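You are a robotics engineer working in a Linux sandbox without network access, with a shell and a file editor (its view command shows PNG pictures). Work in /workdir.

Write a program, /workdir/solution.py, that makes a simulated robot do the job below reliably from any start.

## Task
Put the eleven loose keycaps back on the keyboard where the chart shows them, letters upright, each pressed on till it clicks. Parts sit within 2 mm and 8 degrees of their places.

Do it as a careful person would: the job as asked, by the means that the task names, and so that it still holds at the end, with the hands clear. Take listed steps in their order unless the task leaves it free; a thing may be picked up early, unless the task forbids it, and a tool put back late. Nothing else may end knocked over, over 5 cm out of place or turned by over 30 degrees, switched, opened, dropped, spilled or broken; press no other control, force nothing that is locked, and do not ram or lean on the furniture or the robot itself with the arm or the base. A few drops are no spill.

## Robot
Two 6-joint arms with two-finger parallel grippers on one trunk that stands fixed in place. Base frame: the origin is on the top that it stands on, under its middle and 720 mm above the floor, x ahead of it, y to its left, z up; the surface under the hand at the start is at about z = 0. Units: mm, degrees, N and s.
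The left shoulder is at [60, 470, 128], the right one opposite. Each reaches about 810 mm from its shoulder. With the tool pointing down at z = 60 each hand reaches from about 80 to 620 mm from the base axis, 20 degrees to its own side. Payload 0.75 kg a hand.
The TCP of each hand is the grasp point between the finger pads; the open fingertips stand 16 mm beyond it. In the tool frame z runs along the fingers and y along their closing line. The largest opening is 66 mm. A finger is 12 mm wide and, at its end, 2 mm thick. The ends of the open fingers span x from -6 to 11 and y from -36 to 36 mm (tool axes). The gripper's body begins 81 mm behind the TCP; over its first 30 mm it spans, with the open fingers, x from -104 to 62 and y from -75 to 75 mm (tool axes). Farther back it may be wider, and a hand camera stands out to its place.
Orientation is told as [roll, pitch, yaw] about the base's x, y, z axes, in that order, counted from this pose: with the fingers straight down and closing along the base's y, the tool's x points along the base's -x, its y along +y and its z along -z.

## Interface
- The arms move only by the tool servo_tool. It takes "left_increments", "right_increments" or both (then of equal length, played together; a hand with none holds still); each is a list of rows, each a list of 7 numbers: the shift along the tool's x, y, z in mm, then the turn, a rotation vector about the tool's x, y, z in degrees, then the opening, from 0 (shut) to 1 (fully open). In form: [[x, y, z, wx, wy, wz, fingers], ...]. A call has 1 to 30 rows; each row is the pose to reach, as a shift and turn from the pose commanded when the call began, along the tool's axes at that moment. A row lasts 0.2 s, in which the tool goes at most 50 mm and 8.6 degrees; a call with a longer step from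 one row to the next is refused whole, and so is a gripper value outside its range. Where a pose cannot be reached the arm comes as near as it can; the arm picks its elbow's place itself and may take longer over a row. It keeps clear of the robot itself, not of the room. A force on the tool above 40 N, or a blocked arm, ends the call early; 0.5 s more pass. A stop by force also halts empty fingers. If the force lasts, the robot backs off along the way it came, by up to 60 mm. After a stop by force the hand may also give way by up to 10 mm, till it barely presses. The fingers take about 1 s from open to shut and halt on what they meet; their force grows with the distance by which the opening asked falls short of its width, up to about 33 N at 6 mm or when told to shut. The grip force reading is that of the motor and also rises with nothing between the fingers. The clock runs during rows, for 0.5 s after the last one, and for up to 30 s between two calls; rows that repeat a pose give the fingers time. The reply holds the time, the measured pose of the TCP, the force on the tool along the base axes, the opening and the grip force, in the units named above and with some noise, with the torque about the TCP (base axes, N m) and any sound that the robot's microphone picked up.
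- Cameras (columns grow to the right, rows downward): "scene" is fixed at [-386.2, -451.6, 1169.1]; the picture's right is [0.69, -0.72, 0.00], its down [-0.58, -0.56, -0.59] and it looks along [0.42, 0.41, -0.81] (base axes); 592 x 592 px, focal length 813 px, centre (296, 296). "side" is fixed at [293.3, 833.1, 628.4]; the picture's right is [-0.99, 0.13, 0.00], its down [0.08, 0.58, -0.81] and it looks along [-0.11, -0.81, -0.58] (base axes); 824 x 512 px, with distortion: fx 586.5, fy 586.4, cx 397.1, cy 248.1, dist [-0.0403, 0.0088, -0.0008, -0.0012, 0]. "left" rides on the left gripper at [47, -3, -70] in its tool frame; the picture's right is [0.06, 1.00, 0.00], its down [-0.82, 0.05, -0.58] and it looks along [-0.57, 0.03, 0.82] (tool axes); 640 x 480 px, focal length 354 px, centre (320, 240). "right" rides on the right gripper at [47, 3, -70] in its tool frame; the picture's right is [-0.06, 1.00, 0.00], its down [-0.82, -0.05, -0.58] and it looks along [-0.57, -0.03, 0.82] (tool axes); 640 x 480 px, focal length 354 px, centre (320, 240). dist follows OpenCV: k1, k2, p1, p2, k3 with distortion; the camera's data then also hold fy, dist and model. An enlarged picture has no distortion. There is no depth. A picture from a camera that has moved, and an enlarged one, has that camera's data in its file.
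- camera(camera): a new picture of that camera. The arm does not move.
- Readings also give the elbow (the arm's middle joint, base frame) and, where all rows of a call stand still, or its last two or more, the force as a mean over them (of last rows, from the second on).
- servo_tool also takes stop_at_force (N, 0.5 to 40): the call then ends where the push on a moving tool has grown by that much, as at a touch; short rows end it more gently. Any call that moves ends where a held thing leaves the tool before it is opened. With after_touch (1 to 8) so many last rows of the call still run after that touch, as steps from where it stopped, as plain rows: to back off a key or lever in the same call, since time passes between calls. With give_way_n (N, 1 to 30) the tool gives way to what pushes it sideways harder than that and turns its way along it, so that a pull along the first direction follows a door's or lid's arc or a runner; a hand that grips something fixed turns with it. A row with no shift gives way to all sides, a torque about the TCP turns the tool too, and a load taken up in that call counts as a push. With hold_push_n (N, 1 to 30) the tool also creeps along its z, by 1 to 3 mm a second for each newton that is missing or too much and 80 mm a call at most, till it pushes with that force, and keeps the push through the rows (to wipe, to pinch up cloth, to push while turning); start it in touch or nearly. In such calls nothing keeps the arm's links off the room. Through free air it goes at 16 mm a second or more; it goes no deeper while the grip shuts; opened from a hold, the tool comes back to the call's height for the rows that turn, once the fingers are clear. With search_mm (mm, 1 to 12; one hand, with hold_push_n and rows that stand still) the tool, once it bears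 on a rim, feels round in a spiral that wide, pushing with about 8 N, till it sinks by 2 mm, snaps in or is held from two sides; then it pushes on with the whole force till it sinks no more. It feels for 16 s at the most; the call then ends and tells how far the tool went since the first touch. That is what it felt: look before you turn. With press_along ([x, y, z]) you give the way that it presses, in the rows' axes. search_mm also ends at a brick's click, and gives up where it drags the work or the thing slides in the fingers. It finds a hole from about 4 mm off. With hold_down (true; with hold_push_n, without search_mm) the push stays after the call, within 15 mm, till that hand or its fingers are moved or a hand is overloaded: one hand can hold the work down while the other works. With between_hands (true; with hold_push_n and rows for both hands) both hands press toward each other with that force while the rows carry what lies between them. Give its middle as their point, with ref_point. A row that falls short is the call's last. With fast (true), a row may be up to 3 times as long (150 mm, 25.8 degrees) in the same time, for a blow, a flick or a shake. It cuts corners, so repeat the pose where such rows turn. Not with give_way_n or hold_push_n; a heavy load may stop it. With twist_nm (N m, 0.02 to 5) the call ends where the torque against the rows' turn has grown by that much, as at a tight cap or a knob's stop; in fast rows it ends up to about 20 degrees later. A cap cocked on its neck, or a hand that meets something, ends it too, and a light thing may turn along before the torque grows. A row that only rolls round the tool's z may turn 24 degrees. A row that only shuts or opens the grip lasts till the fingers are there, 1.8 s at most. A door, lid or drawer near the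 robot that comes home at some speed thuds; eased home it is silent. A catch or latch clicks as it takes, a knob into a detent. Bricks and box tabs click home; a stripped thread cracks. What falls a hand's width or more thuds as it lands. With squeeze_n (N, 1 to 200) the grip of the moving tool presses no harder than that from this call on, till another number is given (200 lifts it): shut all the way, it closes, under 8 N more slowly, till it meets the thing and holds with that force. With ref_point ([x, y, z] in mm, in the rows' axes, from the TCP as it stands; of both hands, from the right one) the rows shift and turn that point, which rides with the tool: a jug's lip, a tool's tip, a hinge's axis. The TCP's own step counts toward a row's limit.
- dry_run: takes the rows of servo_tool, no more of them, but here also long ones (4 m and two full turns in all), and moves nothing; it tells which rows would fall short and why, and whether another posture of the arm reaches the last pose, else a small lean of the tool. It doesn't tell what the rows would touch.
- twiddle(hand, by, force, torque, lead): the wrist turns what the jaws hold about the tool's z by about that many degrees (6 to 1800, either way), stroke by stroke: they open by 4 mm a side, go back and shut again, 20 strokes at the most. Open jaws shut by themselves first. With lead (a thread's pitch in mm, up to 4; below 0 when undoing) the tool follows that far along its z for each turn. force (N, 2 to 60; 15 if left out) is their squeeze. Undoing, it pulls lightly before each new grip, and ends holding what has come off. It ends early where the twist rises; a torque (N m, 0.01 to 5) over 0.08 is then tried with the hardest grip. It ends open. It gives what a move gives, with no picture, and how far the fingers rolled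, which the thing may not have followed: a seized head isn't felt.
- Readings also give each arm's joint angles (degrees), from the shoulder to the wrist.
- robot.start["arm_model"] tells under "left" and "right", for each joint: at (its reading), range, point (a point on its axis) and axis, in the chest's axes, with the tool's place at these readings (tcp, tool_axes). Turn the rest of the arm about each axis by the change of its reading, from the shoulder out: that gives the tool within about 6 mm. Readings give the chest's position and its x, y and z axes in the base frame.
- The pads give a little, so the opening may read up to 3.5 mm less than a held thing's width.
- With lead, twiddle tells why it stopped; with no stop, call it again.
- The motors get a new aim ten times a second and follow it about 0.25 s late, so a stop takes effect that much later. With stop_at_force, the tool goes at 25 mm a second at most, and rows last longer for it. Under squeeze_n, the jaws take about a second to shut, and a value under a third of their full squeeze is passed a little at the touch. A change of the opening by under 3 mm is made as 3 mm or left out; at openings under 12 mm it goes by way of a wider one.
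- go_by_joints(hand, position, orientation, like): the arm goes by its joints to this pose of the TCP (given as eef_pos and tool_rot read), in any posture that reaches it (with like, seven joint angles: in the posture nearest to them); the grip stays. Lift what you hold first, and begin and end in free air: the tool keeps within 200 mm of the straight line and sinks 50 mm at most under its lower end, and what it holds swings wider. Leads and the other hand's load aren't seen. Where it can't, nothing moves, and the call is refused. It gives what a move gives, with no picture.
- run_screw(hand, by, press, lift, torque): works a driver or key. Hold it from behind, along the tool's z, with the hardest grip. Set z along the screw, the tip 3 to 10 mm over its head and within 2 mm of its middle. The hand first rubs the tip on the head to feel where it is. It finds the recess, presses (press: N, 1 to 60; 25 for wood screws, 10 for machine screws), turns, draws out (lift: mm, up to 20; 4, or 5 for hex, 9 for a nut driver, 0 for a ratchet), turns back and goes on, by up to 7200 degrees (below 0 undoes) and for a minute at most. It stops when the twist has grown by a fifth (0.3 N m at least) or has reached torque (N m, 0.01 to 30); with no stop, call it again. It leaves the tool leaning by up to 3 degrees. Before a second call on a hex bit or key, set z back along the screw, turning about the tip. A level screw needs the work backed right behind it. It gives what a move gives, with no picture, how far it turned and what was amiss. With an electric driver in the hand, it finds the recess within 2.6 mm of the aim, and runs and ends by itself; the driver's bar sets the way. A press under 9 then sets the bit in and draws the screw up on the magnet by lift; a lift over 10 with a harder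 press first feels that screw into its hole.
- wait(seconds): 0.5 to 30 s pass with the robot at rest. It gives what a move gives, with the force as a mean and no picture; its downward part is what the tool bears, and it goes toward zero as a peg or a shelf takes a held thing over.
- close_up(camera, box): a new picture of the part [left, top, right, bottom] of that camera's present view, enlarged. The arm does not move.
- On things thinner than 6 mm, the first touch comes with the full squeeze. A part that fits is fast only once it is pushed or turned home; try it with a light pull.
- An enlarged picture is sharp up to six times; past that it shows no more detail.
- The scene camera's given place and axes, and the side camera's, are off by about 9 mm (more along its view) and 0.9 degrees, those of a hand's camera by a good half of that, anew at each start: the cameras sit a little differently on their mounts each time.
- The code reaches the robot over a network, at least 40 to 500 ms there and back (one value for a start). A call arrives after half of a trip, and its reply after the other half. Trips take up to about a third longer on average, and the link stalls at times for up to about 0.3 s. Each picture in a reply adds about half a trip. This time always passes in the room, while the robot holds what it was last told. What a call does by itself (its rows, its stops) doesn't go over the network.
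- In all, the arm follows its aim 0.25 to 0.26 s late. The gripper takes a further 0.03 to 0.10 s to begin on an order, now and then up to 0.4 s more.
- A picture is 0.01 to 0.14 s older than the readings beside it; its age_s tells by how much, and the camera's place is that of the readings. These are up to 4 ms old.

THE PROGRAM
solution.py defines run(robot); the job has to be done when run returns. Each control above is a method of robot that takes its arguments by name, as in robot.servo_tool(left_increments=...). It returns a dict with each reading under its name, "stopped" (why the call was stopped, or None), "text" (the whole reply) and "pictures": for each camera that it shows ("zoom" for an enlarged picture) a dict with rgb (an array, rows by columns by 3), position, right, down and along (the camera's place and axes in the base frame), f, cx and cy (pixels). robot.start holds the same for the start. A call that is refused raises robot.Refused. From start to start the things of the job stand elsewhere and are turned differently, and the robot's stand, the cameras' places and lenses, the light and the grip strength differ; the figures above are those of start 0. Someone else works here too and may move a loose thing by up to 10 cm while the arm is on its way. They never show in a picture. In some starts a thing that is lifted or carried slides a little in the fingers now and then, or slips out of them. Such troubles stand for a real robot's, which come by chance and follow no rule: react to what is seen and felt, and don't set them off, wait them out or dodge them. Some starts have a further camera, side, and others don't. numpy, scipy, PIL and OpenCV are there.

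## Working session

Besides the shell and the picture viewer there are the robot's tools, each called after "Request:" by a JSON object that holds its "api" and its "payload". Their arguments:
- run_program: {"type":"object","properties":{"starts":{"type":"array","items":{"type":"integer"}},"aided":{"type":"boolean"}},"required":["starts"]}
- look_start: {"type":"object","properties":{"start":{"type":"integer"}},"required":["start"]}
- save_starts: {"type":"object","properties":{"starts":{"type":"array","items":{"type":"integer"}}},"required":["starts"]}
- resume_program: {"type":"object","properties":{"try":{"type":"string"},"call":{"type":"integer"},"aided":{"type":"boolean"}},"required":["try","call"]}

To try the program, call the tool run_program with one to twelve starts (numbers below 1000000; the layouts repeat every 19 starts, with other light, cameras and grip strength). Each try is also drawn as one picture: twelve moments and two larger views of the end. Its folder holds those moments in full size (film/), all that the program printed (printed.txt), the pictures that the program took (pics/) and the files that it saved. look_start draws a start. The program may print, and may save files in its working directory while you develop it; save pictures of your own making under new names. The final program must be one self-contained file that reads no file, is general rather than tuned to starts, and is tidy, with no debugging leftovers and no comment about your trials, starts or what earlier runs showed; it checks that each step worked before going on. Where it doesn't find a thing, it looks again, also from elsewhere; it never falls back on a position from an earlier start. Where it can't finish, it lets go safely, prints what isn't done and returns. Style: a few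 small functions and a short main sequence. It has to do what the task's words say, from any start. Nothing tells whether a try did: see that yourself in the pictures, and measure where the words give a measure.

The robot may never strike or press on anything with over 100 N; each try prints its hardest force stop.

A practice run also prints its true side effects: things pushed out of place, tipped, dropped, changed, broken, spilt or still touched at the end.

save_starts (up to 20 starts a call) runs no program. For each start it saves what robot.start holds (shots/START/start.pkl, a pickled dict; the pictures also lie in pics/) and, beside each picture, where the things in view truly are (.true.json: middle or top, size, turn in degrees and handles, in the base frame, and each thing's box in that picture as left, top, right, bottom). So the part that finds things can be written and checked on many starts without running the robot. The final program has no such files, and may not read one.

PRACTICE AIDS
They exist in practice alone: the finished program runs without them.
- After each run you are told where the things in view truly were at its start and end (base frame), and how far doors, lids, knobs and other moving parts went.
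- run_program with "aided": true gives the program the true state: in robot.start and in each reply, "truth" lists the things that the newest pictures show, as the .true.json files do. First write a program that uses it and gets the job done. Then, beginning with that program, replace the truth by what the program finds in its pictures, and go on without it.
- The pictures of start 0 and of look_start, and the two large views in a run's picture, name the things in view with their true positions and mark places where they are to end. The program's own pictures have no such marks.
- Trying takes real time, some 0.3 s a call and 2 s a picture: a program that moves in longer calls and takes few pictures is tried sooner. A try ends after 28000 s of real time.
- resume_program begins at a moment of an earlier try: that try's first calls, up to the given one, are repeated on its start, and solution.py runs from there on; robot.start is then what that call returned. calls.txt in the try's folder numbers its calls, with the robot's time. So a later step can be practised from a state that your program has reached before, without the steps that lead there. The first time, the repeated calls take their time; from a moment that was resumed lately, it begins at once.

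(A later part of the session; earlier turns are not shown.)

View /tmp/m_scene0.png

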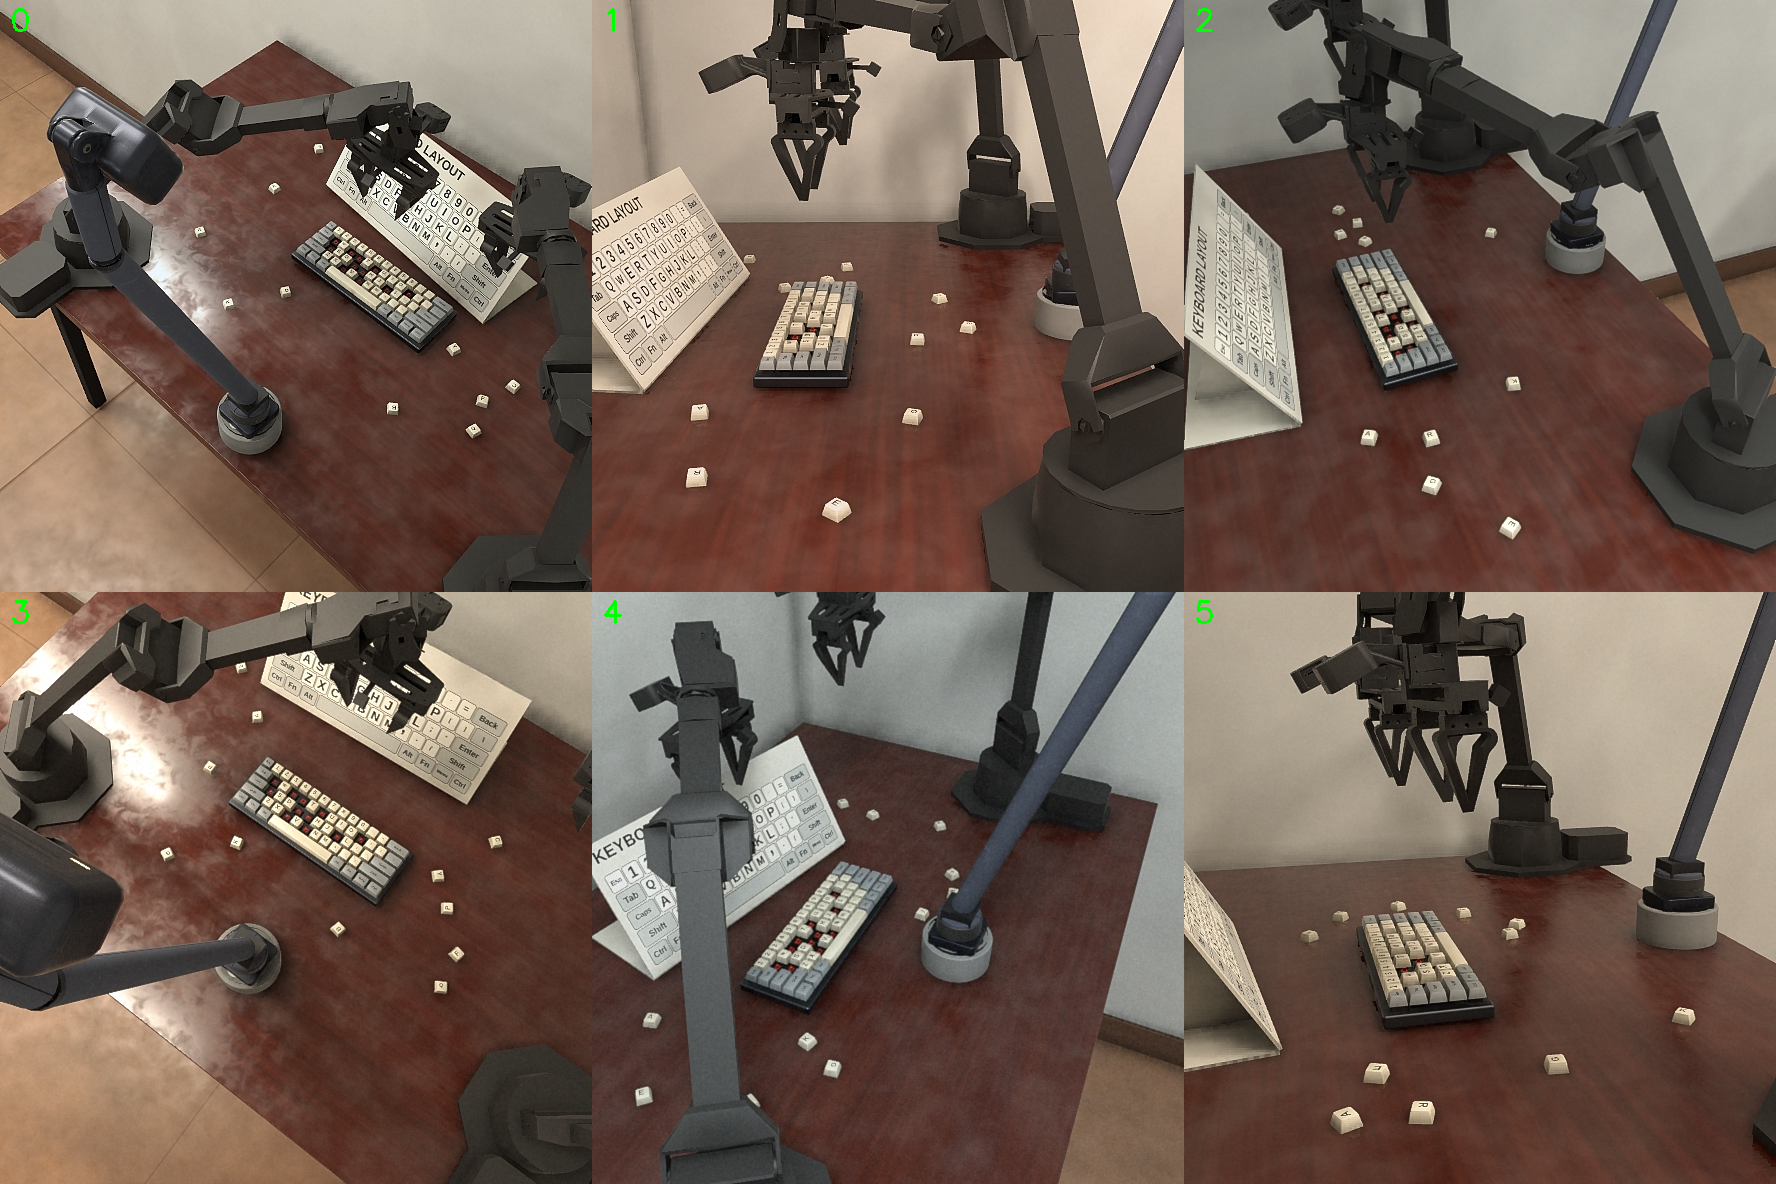

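View /tmp/m_scene1.png

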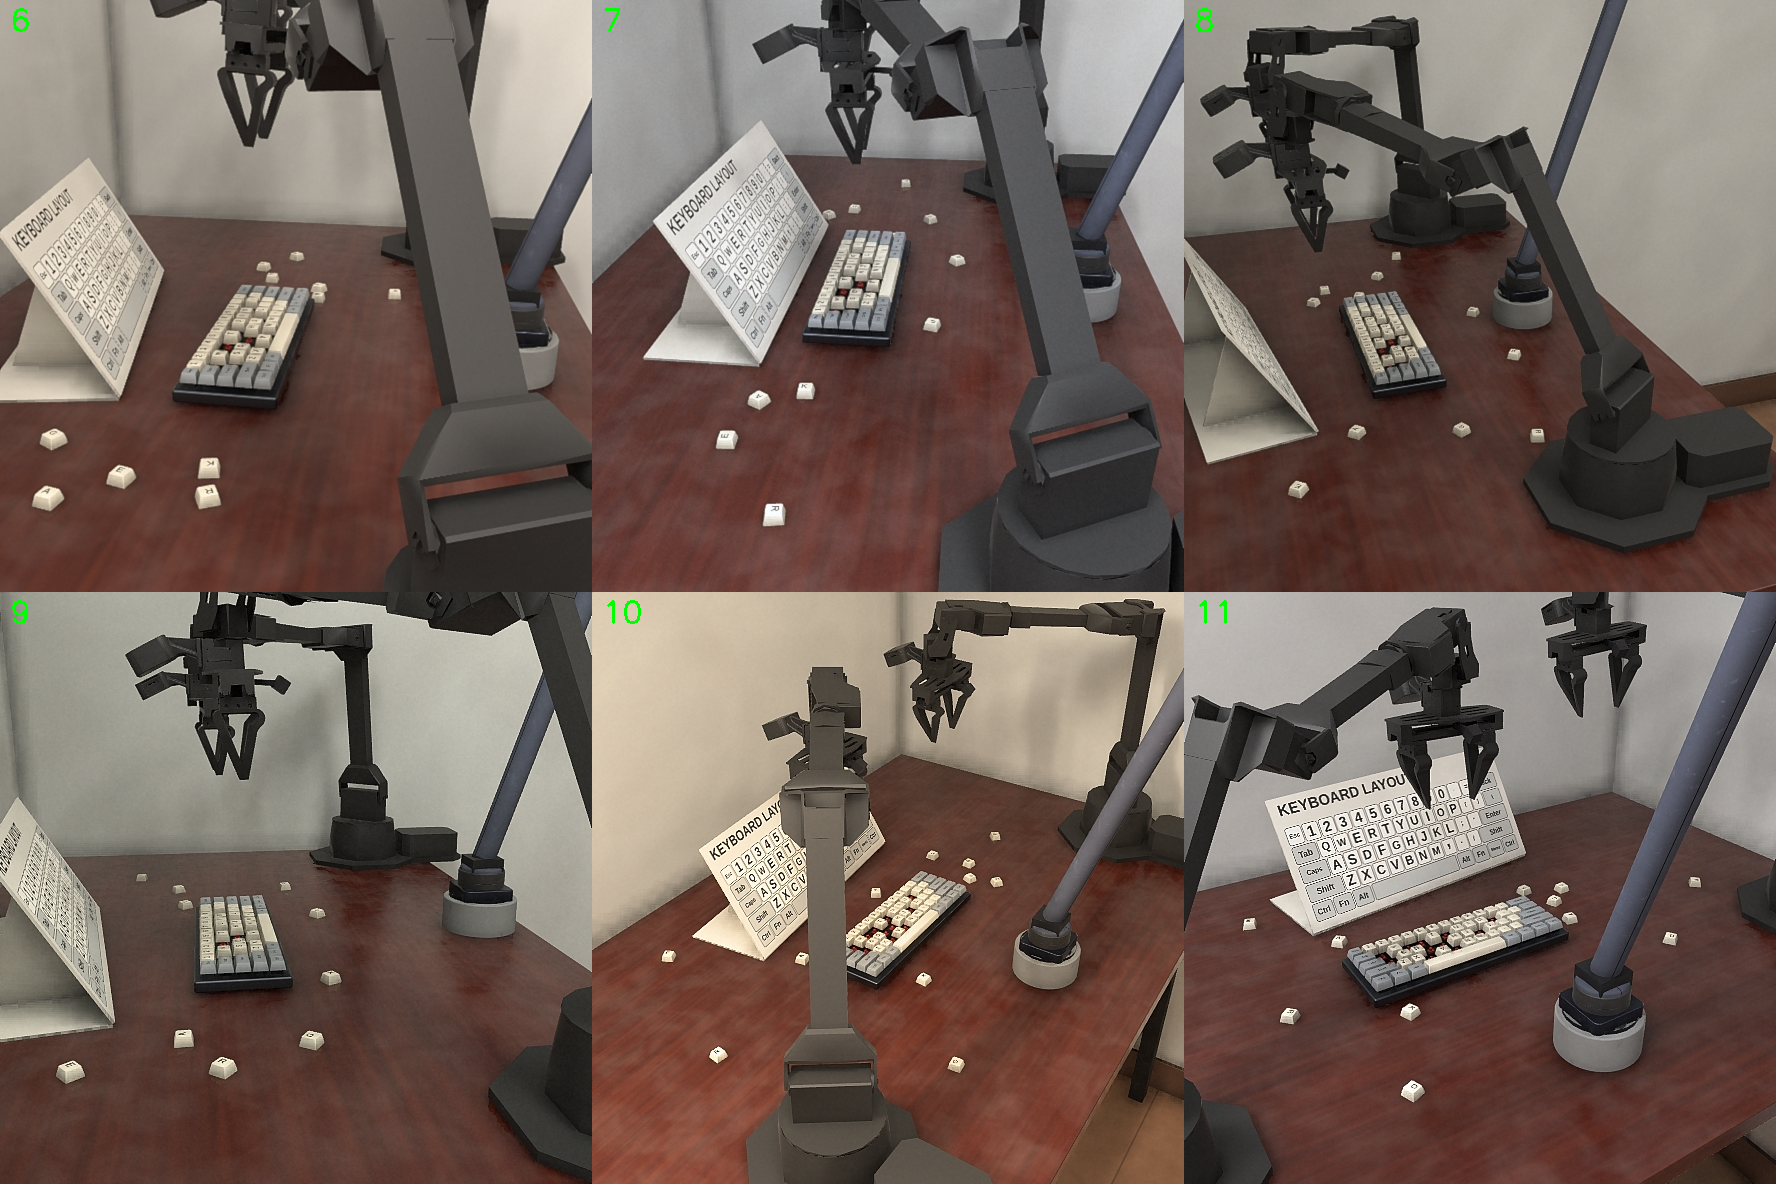

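View /tmp/m_scene2.png

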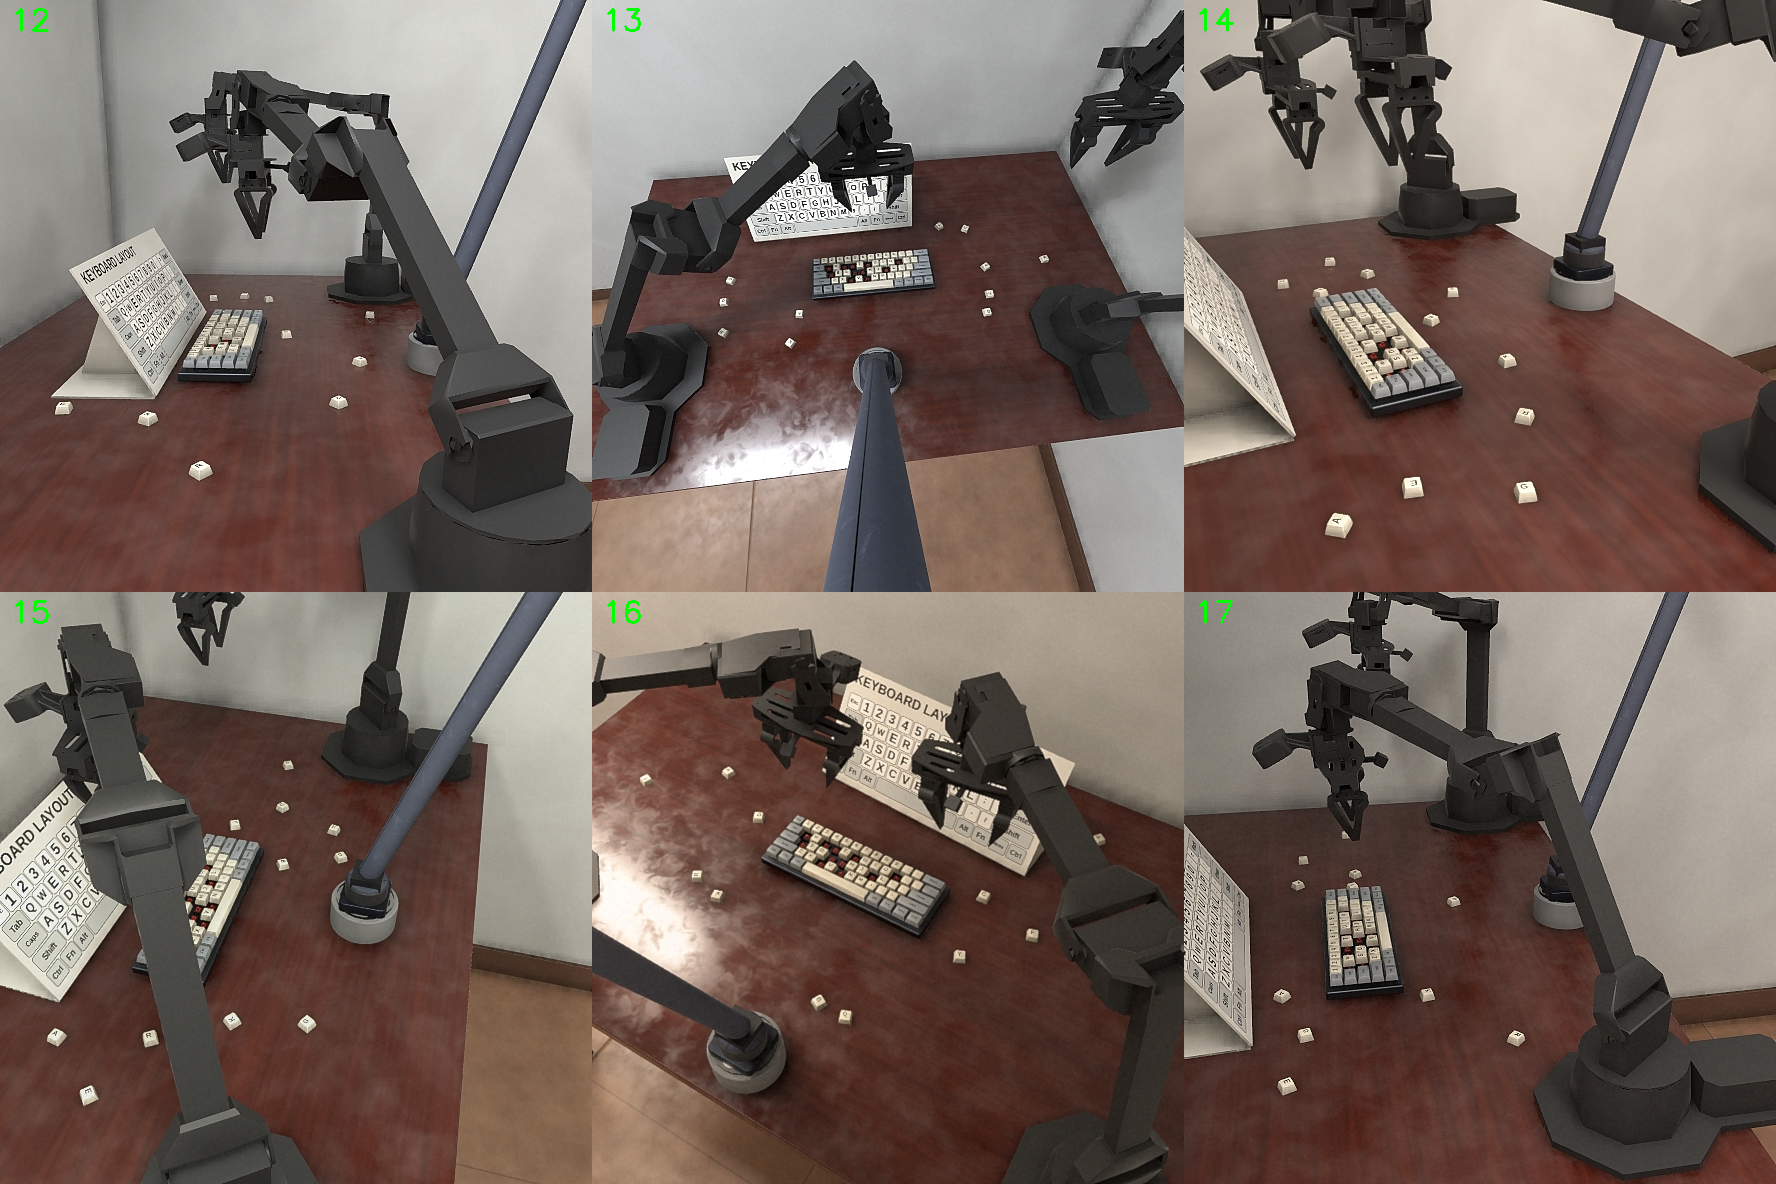

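```bash
cd /workdir; python3 -c "
import json,glob
for s in range(19):
    th={}
    for f in glob.glob(f'shots/{s}/pics/*.true.json'):
        for t in json.load(open(f))['things']:
            th[(t['name'],tuple(t['centre']))]=t
    print(s,[(t['name'],t['centre'],t['size'],t['yaw']) for t in th.values() if t['name']!='keycap'])
    print('    ',[(int(t['centre'][0]),int(t['centre'][1]),int(t['yaw'])) for t in th.values() if t['name']=='keycap'], set((tuple(t['size']),t['tilt'],t['centre'][2]) for t in th.values() if t['name']=='keycap'))
"
```

```text
0 [('keyboard', [342.0, 40.0, 16.0], [298.0, 108.0, 32.0], -90.0), ('layout chart', [512.0, 49.0, 89.0], [420.0, 143.0, 179.0], -98.0)]
     [(238, -261, -15), (533, 345, 143), (215, 353, -26), (337, -146, -107), (432, -283, -132), (392, 332, -7), (290, -240, -65), (226, 142, 149), (137, 195, -28), (347, -260, 89), (179, -144, 128)] {((18.0, 18.0, 10.0), 0, 5.0)}
1 [('keyboard', [342.0, 40.0, 16.0], [298.0, 108.0, 32.0], -90.0), ('layout chart', [567.0, -17.0, 89.0], [420.0, 143.0, 179.0], -95.0)]
     [(175, -102, -60), (282, 419, 142), (413, 371, 9), (348, -186, -42), (494, -303, -3), (441, 249, 11), (322, -257, -75), (217, 257, 73), (209, 52, 176), (410, -152, -66), (141, 12, 68)] {((18.0, 18.0, 10.0), 0, 5.0)}
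2 [('keyboard', [342.0, 40.0, 16.0], [298.0, 108.0, 32.0], -90.0), ('layout chart', [555.0, -12.0, 89.0], [420.0, 143.0, 179.0], -96.0)]
     [(103, -123, 139), (329, 444, 33), (366, 290, 178), (355, -220, 102), (436, 259, 149), (337, -307, -49), (389, 357, 47), (230, 242, -15), (317, -247, 170), (320, -181, 122)] {((18.0, 18.0, 10.0), 0, 5.0)}
3 [('layout chart', [488.0, 83.0, 89.0], [420.0, 143.0, 179.0], -88.0), ('keyboard', [242.0, 40.0, 16.0], [298.0, 108.0, 32.0], -90.0)]
     [(143, -260, -60), (414, 338, 53), (224, 256, 93), (292, -159, -138), (255, -200, 33), (350, 253, 41), (201, -252, -13), (61, 214, 154), (144, 136, 15), (398, -204, -132), (124, -81, 78)] {((18.0, 18.0, 10.0), 0, 5.0)}
4 [('layout chart', [388.0, 3.0, 89.0], [420.0, 143.0, 179.0], -102.0), ('keyboard', [192.0, 40.0, 16.0], [298.0, 108.0, 32.0], -90.0)]
     [(70, -182, -27), (254, 379, -135), (136, 335, -114), (78, -65, 86), (335, -299, -128), (319, 283, -164), (140, -309, -135), (71, 250, 99), (119, 227, -104), (267, -288, 68), (52, -134, -77)] {((18.0, 18.0, 10.0), 0, 5.0)}
5 [('keyboard', [342.0, 40.0, 16.0], [298.0, 108.0, 32.0], -90.0), ('layout chart', [592.0, 15.0, 89.0], [420.0, 143.0, 179.0], -81.0)]
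     [(183, -100, 46), (412, 275, -23), (386, 345, 74), (456, -119, -48), (326, -231, -145), (441, 341, -67), (240, -172, -81), (263, 297, -96), (113, 235, 135), (411, -200, 148), (204, -61, -171)] {((18.0, 18.0, 10.0), 0, 5.0)}
6 [('keyboard', [292.0, -10.0, 16.0], [298.0, 108.0, 32.0], -90.0), ('layout chart', [513.0, -51.0, 89.0], [420.0, 143.0, 179.0], -78.0)]
     [(133, -225, 2), (346, 278, 166), (267, 294, 27), (242, -233, -113), (340, -320, -103), (393, 317, 168), (297, -384, -126), (430, 230, 151), (276, 253, 12), (317, -267, -179), (238, -193, -92)] {((18.0, 18.0, 10.0), 0, 5.0)}
7 [('keyboard', [292.0, -10.0, 16.0], [298.0, 108.0, 32.0], -90.0), ('layout chart', [453.0, -19.0, 89.0], [420.0, 143.0, 179.0], -90.0)]
     [(215, -275, -51), (380, 329, -86), (308, 423, 100), (265, -191, -62), (350, -310, -9), (366, 260, -29), (273, -454, 12), (191, 81, -15), (320, 239, -176), (390, -278, -38), (165, -115, 39)] {((18.0, 18.0, 10.0), 0, 5.0)}
8 [('layout chart', [484.0, 52.0, 89.0], [420.0, 143.0, 179.0], -81.0), ('keyboard', [242.0, 40.0, 16.0], [298.0, 108.0, 32.0], -90.0)]
     [(203, -239, -40), (420, 359, -40), (110, 344, 72), (252, -157, -116), (333, -158, -38), (333, 263, -134), (146, -327, -103), (200, 300, -64), (63, 129, 144), (307, -203, 90), (78, -35, -130)] {((18.0, 18.0, 10.0), 0, 5.0)}
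9 [('keyboard', [342.0, 40.0, 16.0], [298.0, 108.0, 32.0], -90.0), ('layout chart', [577.0, 61.0, 89.0], [420.0, 143.0, 179.0], -81.0)]
     [(216, -86, -51), (499, 347, 127), (371, 358, 141), (411, -160, -61), (492, -352, -97), (405, 298, -89), (245, -252, -82), (287, 318, -125), (242, 169, 116), (424, -259, 23), (301, -148, 107)] {((18.0, 18.0, 10.0), 0, 5.0)}
10 [('layout chart', [472.0, 23.0, 89.0], [420.0, 143.0, 179.0], -84.0), ('keyboard', [242.0, 40.0, 16.0], [298.0, 108.0, 32.0], -90.0)]
     [(222, -166, 69), (511, 301, -153), (294, 420, -98), (338, -31, -147), (320, -199, -1), (330, 190, -80), (254, -332, -48), (14, 259, -84), (143, 129, 175), (175, -181, 140), (248, -211, -96)] {((18.0, 18.0, 10.0), 0, 5.0)}
11 [('keyboard', [242.0, 40.0, 16.0], [298.0, 108.0, 32.0], -90.0), ('layout chart', [495.0, -6.0, 89.0], [420.0, 143.0, 179.0], -82.0)]
     [(318, -196, 2), (473, 261, -111), (229, 281, 134), (234, -146, 171), (217, -392, 49), (356, 168, -136), (343, -140, 6), (40, 214, 111), (160, 156, 111), (289, -160, 18), (113, -230, 34)] {((18.0, 18.0, 10.0), 0, 5.0)}
12 [('keyboard', [342.0, -60.0, 16.0], [298.0, 108.0, 32.0], -90.0), ('layout chart', [486.0, -63.0, 89.0], [420.0, 143.0, 179.0], -89.0)]
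     [(82, -273, 82), (520, 186, -173), (317, 326, -131), (384, -264, -98), (424, -394, -76), (404, 211, 154), (299, -391, 27), (166, 154, 132), (125, 0, 43), (356, -417, 83), (247, -135, -78)] {((18.0, 18.0, 10.0), 0, 5.0)}
13 [('keyboard', [242.0, -10.0, 16.0], [298.0, 108.0, 32.0], -90.0), ('layout chart', [450.0, 83.0, 89.0], [420.0, 143.0, 179.0], -89.0)]
     [(237, -296, -154), (264, 340, 156), (131, 341, -34), (374, -202, 29), (244, -453, -84), (158, 169, 82), (162, -288, 0), (207, 349, -177), (90, 189, 143), (358, -271, -32), (116, -270, 94)] {((18.0, 18.0, 10.0), 0, 5.0)}
14 [('keyboard', [342.0, 40.0, 16.0], [298.0, 108.0, 32.0], -90.0), ('layout chart', [545.0, -21.0, 89.0], [420.0, 143.0, 179.0], -90.0)]
     [(175, -97, 160), (397, 314, -14), (247, 257, -45), (363, -181, 121), (313, -318, -105), (470, 333, -129), (271, -233, -65), (307, 364, 165), (204, 137, -178), (408, -244, -100), (245, -15, -60)] {((18.0, 18.0, 10.0), 0, 5.0)}
15 [('layout chart', [429.0, 46.0, 89.0], [420.0, 143.0, 179.0], -93.0), ('keyboard', [242.0, 40.0, 16.0], [298.0, 108.0, 32.0], -90.0)]
     [(61, -132, -142), (267, 375, 134), (227, 283, -146), (261, -169, 116), (218, -380, -149), (345, 311, 168), (87, -201, 168), (37, 209, -120), (134, 230, -39), (193, -242, -121), (151, -89, 122)] {((18.0, 18.0, 10.0), 0, 5.0)}
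16 [('keyboard', [342.0, 40.0, 16.0], [298.0, 108.0, 32.0], -90.0), ('layout chart', [575.0, 5.0, 89.0], [420.0, 143.0, 179.0], -95.0)]
     [(119, -81, -68), (337, 478, 70), (212, 260, 31), (293, -177, -67), (627, -278, -37), (429, 364, -106), (386, -257, -73), (368, 252, -154), (196, 207, -165), (414, -160, -89), (119, -36, -117)] {((18.0, 18.0, 10.0), 0, 5.0)}
17 [('keyboard', [342.0, 40.0, 16.0], [298.0, 108.0, 32.0], -90.0), ('layout chart', [576.0, 72.0, 89.0], [420.0, 143.0, 179.0], -86.0)]
     [(334, -211, -56), (447, 362, 111), (157, 320, 44), (341, -158, -70), (341, -401, 4), (457, 168, -43), (437, -183, 35), (425, 265, 102), (257, 201, 99), (427, -290, -176), (174, -74, 22)] {((18.0, 18.0, 10.0), 0, 5.0)}
18 [('keyboard', [342.0, 40.0, 16.0], [298.0, 108.0, 32.0], -90.0), ('layout chart', [568.0, 41.0, 89.0], [420.0, 143.0, 179.0], -96.0)]
     [(404, -212, 153), (411, 316, 31), (230, 381, -105), (446, 95, 2), (433, -321, -115), (416, 262, -47), (297, -304, -136), (165, 342, -50), (133, 119, 111), (477, -252, 105), (213, -68, 30)] {((18.0, 18.0, 10.0), 0, 5.0)}
```

```bash
cd /workdir; python3 -c "
import pickle,numpy as np,cv2
ims=[]
for s in (1,2,5,6,7,9,12,14,16,17,18,0):
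    d=pickle.load(open(f'shots/{s}/start.pkl','rb'))
    im=d['pictures']['left']['rgb'][:200,:,::-1][::-1,::-1].copy()
    cv2.putText(im,str(s),(10,30),0,1,(0,255,0),2)
    ims.append(im)
cv2.imwrite('/tmp/a.png',np.vstack([np.hstack(ims[i:i+2]) for i in range(0,12,2)]))
"
```

```text
(no output)
```

View /tmp/a.png

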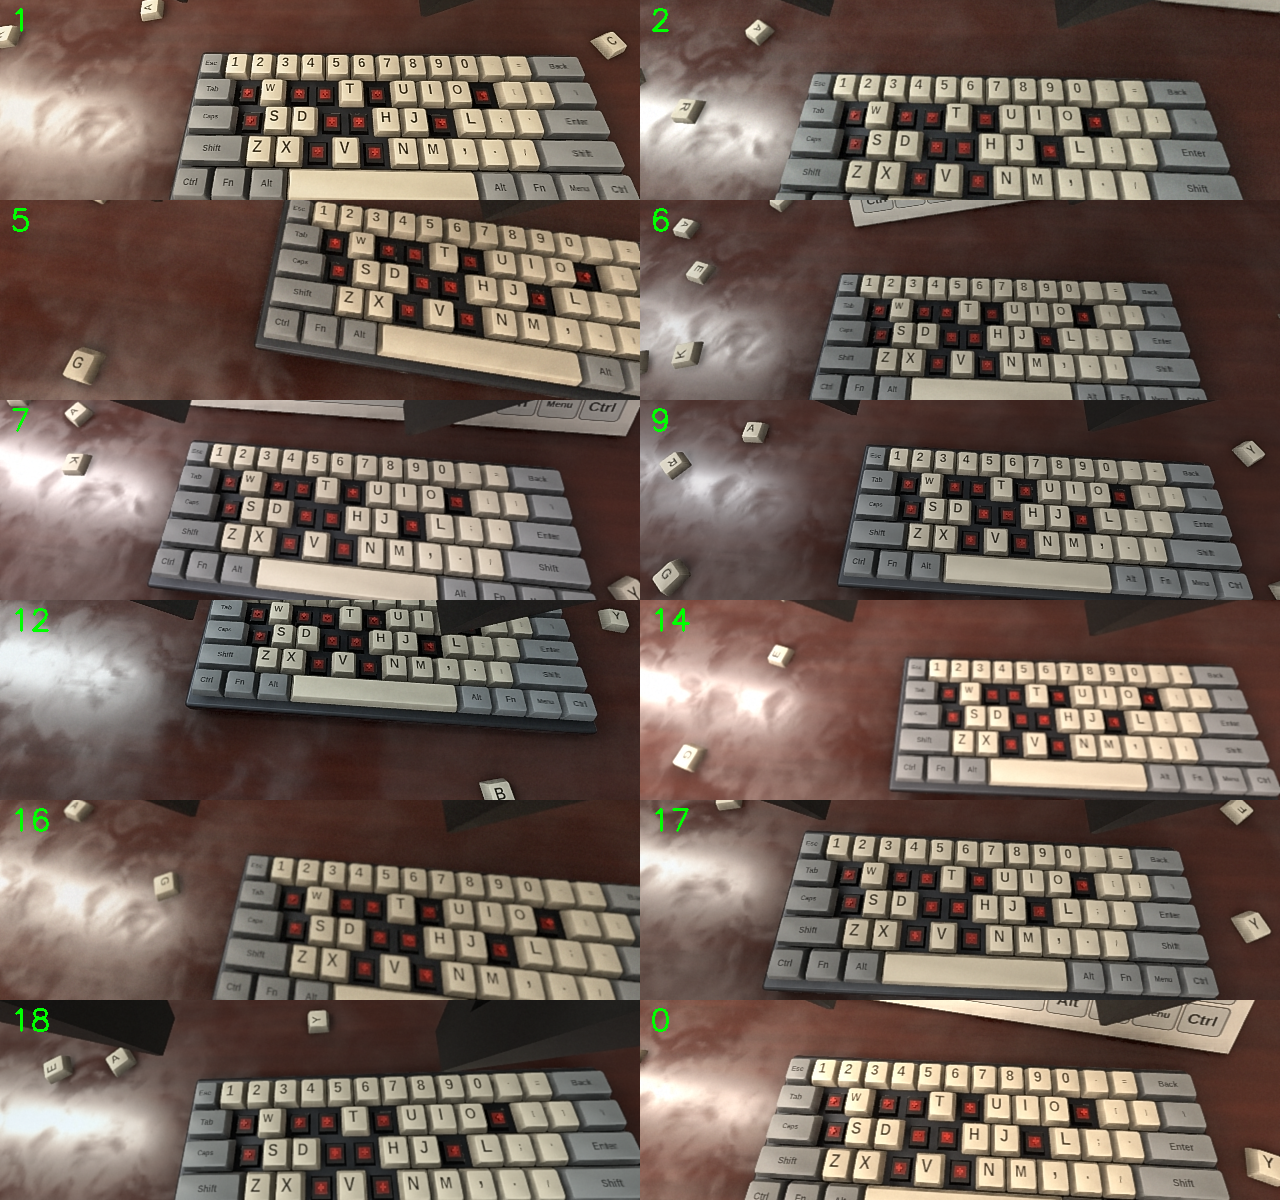

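```bash
mkdir -p /workdir/dev; cd /workdir; cat > dev/base.py <<'EOF'
import numpy as np, cv2, pickle, time
from scipy.spatial.transform import Rotation as Rot
R0=np.diag([-1.,1,-1])
def rpy(r): return Rot.from_euler('xyz',r,degrees=True).as_matrix()@R0
LOG=[]
class Arm:
    def __init__(s,robot,side):
        s.robot=robot; s.side=side; s.take(robot.start); s.cp=s.p.copy(); s.cR=s.R.copy(); s.g=1.0
    def take(s,r):
        s.r=r; s.p=np.array(r[s.side+'_eef_pos'],float); s.R=rpy(r[s.side+'_tool_rot'])
    def cmd(s,p,R=None,g=None,v=40,w=8,hold=0,quiet=False,**kw):
        R=s.cR if R is None else R
        g=s.g if g is None else g
        d=s.cR.T@(np.array(p,float)-s.cp); rv=Rot.from_matrix(s.cR.T@R).as_rotvec(degrees=True)
        n=int(max(1,np.ceil(np.linalg.norm(d)/v),np.ceil(np.linalg.norm(rv)/w)))
        rows=[list(d*(i+1)/n)+list(rv*(i+1)/n)+[g] for i in range(n)]
        rows+=[rows[-1]]*hold
        r=s.robot.servo_tool(**{s.side+'_increments':[[float(x) for x in q] for q in rows]},**kw)
        s.take(r); s.cp=np.array(p,float); s.cR=R; s.g=g
        if not quiet: print('cmd',np.round(p,1),'->',s.p,'err',np.round(s.p-s.cp,1),r[s.side+'_tool_rot'],'F',r[s.side+'_ft_force'],'gap',r[s.side+'_finger_gap'],r[s.side+'_grip_force'],r['stopped'],r['clock'],list(r['pictures']))
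        return r
EOF
cat dev/base.py > solution.py; cat >> solution.py <<'EOF'
def run(robot):
    L=Arm(robot,'left'); Rr=Arm(robot,'right')
    r=Rr.cmd([300,-300,220],rpy([0,0,0]))
    print(r['text']); print([k for k in r])
    r=L.cmd([340,60,130],rpy([0,0,0]))
    r=robot.camera(camera='left'); print(r['text']); print([k for k in r])
    L.cmd([340,60,70])
    robot.camera(camera='left')
    r=robot.close_up(camera='left',box=[160,0,480,240]); print(r['text']); print({k:(v if k!='rgb' else v.shape) for k,v in r['pictures']['zoom'].items()})
    r=robot.close_up(camera='left',box=[0,0,640,480]); print({k:(v if k!='rgb' else v.shape) for k,v in r['pictures']['zoom'].items()})
    r=robot.close_up(camera='left',box=[260,60,380,180]); print({k:(v if k!='rgb' else v.shape) for k,v in r['pictures']['zoom'].items()})
    # small steps
    for ax in range(3):
        for d in [0.5]*6+[-0.5]*10:
            p=L.cp.copy(); p[ax]+=d; L.cmd(p)
    L.cmd([340,60,130])
    L.cmd([215,353,130],rpy([0,0,-26]))
    robot.camera(camera='left')
    L.cmd([215,353,50])
    robot.camera(camera='left')
    robot.close_up(camera='left',box=[240,60,400,220])
    L.cmd([215,353,50],g=0.4,hold=3)
    robot.camera(camera='left')
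    L.cmd([215,353,50],g=0.0,hold=3)
    robot.camera(camera='left')
    robot.close_up(camera='left',box=[240,100,400,260])
    robot.close_up(camera='side',box=[330,330,490,470])
EOF
```

```text
(no output)
```

Request:
{"api": "run_program", "payload": {"starts": [0], "aided": true}}

```text
start 0: the program ran to its end; ended at 67 s after 68 calls; force stops 0; side effects: none; picture: runs/002_start0/film.png
truly, at the start (base frame, mm): keycap middle [238.0, -261.0, 5.0], turned -15.0 degrees; keycap middle [533.0, 345.0, 5.0], turned 143.0 degrees; keycap middle [215.0, 353.0, 5.0], turned -26.0 degrees; keycap middle [337.0, -146.0, 5.0], turned -107.0 degrees; keycap middle [432.0, -283.0, 5.0], turned -132.0 degrees; keycap middle [392.0, 332.0, 5.0], turned -7.0 degrees; keycap middle [290.0, -240.0, 5.0], turned -65.0 degrees; keycap middle [226.0, 142.0, 5.0], turned 149.0 degrees; keycap middle [137.0, 195.0, 5.0], turned -28.0 degrees; keycap middle [347.0, -260.0, 5.0], turned 89.0 degrees; keycap middle [179.0, -144.0, 5.0], turned 128.0 degrees; keyboard middle [342.0, 40.0, 16.0], turned -90.0 degrees; layout chart middle [512.0, 49.0, 89.0], turned -98.0 degrees
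truly, at the end (base frame, mm): keycap middle [238.0, -261.0, 5.0], turned -15.0 degrees; keycap middle [533.0, 345.0, 5.0], turned 143.0 degrees; keycap middle [215.0, 353.0, 5.0], turned -26.0 degrees; keycap middle [337.0, -146.0, 5.0], turned -107.0 degrees; keycap middle [432.0, -283.0, 5.0], turned -132.0 degrees; keycap middle [392.0, 332.0, 5.0], turned -7.0 degrees; keycap middle [290.0, -240.0, 5.0], turned -65.0 degrees; keycap middle [226.0, 142.0, 5.0], turned 149.0 degrees; keycap middle [137.0, 195.0, 5.0], turned -28.0 degrees; keycap middle [347.0, -260.0, 5.0], turned 89.0 degrees; keycap middle [179.0, -144.0, 5.0], turned 128.0 degrees; keyboard middle [342.0, 40.0, 16.0], turned -90.0 degrees; layout chart middle [512.0, 49.0, 89.0], turned -98.0 degrees
, -0.1, 0.0] F [-1.2, 3.2, -0.7] gap 66.0 0.1 None 40.7 []
cmd [338.   58.   71.5] -> [337.4  59.2  71.2] err [-0.6  1.2 -0.3] [0.0, 0.0, 0.0] F [-2.7, 4.1, -2.0] gap 66.0 0.0 None 41.7 []
cmd [338.  58.  72.] -> [337.4  59.6  71.9] err [-0.6  1.6 -0.1] [0.0, 0.0, 0.0] F [-1.9, 3.8, -2.1] gap 66.0 0.2 None 42.7 []
cmd [338.   58.   72.5] -> [337.5  59.5  72.1] err [-0.5  1.5 -0.4] [0.0, 0.0, 0.0] F [-2.2, 3.6, -0.2] gap 66.0 0.0 None 43.7 []
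cmd [338.  58.  73.] -> [337.3  59.1  72.4] err [-0.7  1.1 -0.6] [0.0, 0.0, 0.0] F [-3.3, 3.4, -1.2] gap 66.0 0.1 None 44.7 []
cmd [338.   58.   72.5] -> [337.4  59.   72.6] err [-0.6  1.   0.1] [0.0, 0.0, 0.0] F [-1.2, 3.5, -1.3] gap 66.0 0.0 None 45.7 []
cmd [338.  58.  72.] -> [337.4  58.9  72.6] err [-0.6  0.9  0.6] [0.0, 0.0, 0.0] F [-2.4, 2.1, 0.7] gap 66.0 0.1 None 46.7 []
cmd [338.   58.   71.5] -> [337.4  58.8  72.7] err [-0.6  0.8  1.2] [0.0, 0.0, 0.0] F [-1.8, 2.3, -0.8] gap 66.0 0.0 None 47.8 []
cmd [338.  58.  71.] -> [337.5  58.8  72.7] err [-0.5  0.8  1.7] [0.0, 0.0, 0.0] F [-1.7, 1.6, -0.4] gap 66.0 0.0 None 48.8 []
cmd [338.   58.   70.5] -> [337.5  58.7  72.7] err [-0.5  0.7  2.2] [-0.1, -0.1, 0.0] F [-0.7, 1.7, -0.1] gap 66.0 0.0 None 49.8 []
cmd [338.  58.  70.] -> [337.7  58.7  73. ] err [-0.3  0.7  3. ] [-0.1, -0.1, 0.0] F [-2.0, 2.5, 0.2] gap 66.0 0.0 None 50.8 []
cmd [338.   58.   69.5] -> [337.7  58.7  73. ] err [-0.3  0.7  3.5] [-0.1, -0.1, 0.0] F [-1.0, 1.6, 0.8] gap 66.0 0.0 None 51.8 []
cmd [338.  58.  69.] -> [337.9  58.3  72.9] err [-0.1  0.3  3.9] [-0.2, -0.1, 0.0] F [-1.2, 2.4, 0.9] gap 66.0 0.1 None 52.8 []
cmd [338.   58.   68.5] -> [338.1  57.8  72.5] err [ 0.1 -0.2  4. ] [-0.3, -0.2, 0.0] F [1.1, -0.7, 1.7] gap 66.0 0.1 None 53.8 []
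cmd [338.  58.  68.] -> [338.3  57.5  72.3] err [ 0.3 -0.5  4.3] [-0.3, -0.2, 0.0] F [-0.3, 0.4, 1.7] gap 66.0 0.0 None 54.8 []
cmd [340  60 130] -> [338.1  60.9 118.5] err [ -1.9   0.9 -11.5] [0.9, 0.6, 0.2] F [0.6, -1.2, -2.0] gap 66.0 0.0 None 56.0 []
cmd [215 353 130] -> [215.7 351.8 130.7] err [ 0.7 -1.2  0.7] [-0.4, -0.7, -25.9] F [2.0, -1.1, -0.6] gap 66.0 0.0 None 58.4 []
cmd [215 353  50] -> [215.4 351.   53.3] err [ 0.4 -2.   3.3] [-0.4, -0.9, -26.0] F [0.3, 0.4, 1.2] gap 66.0 0.0 None 60.1 []
cmd [215 353  50] -> [214.6 351.6  51.6] err [-0.4 -1.4  1.6] [-0.4, -0.8, -26.0] F [0.7, -0.9, 1.4] gap 26.0 0.0 None 63.3 []
cmd [215 353  50] -> [214.4 351.7  51.4] err [-0.6 -1.3  1.4] [-0.4, -0.8, -26.0] F [-0.3, -0.4, 1.3] gap 0.0 25.8 None 65.7 []
```

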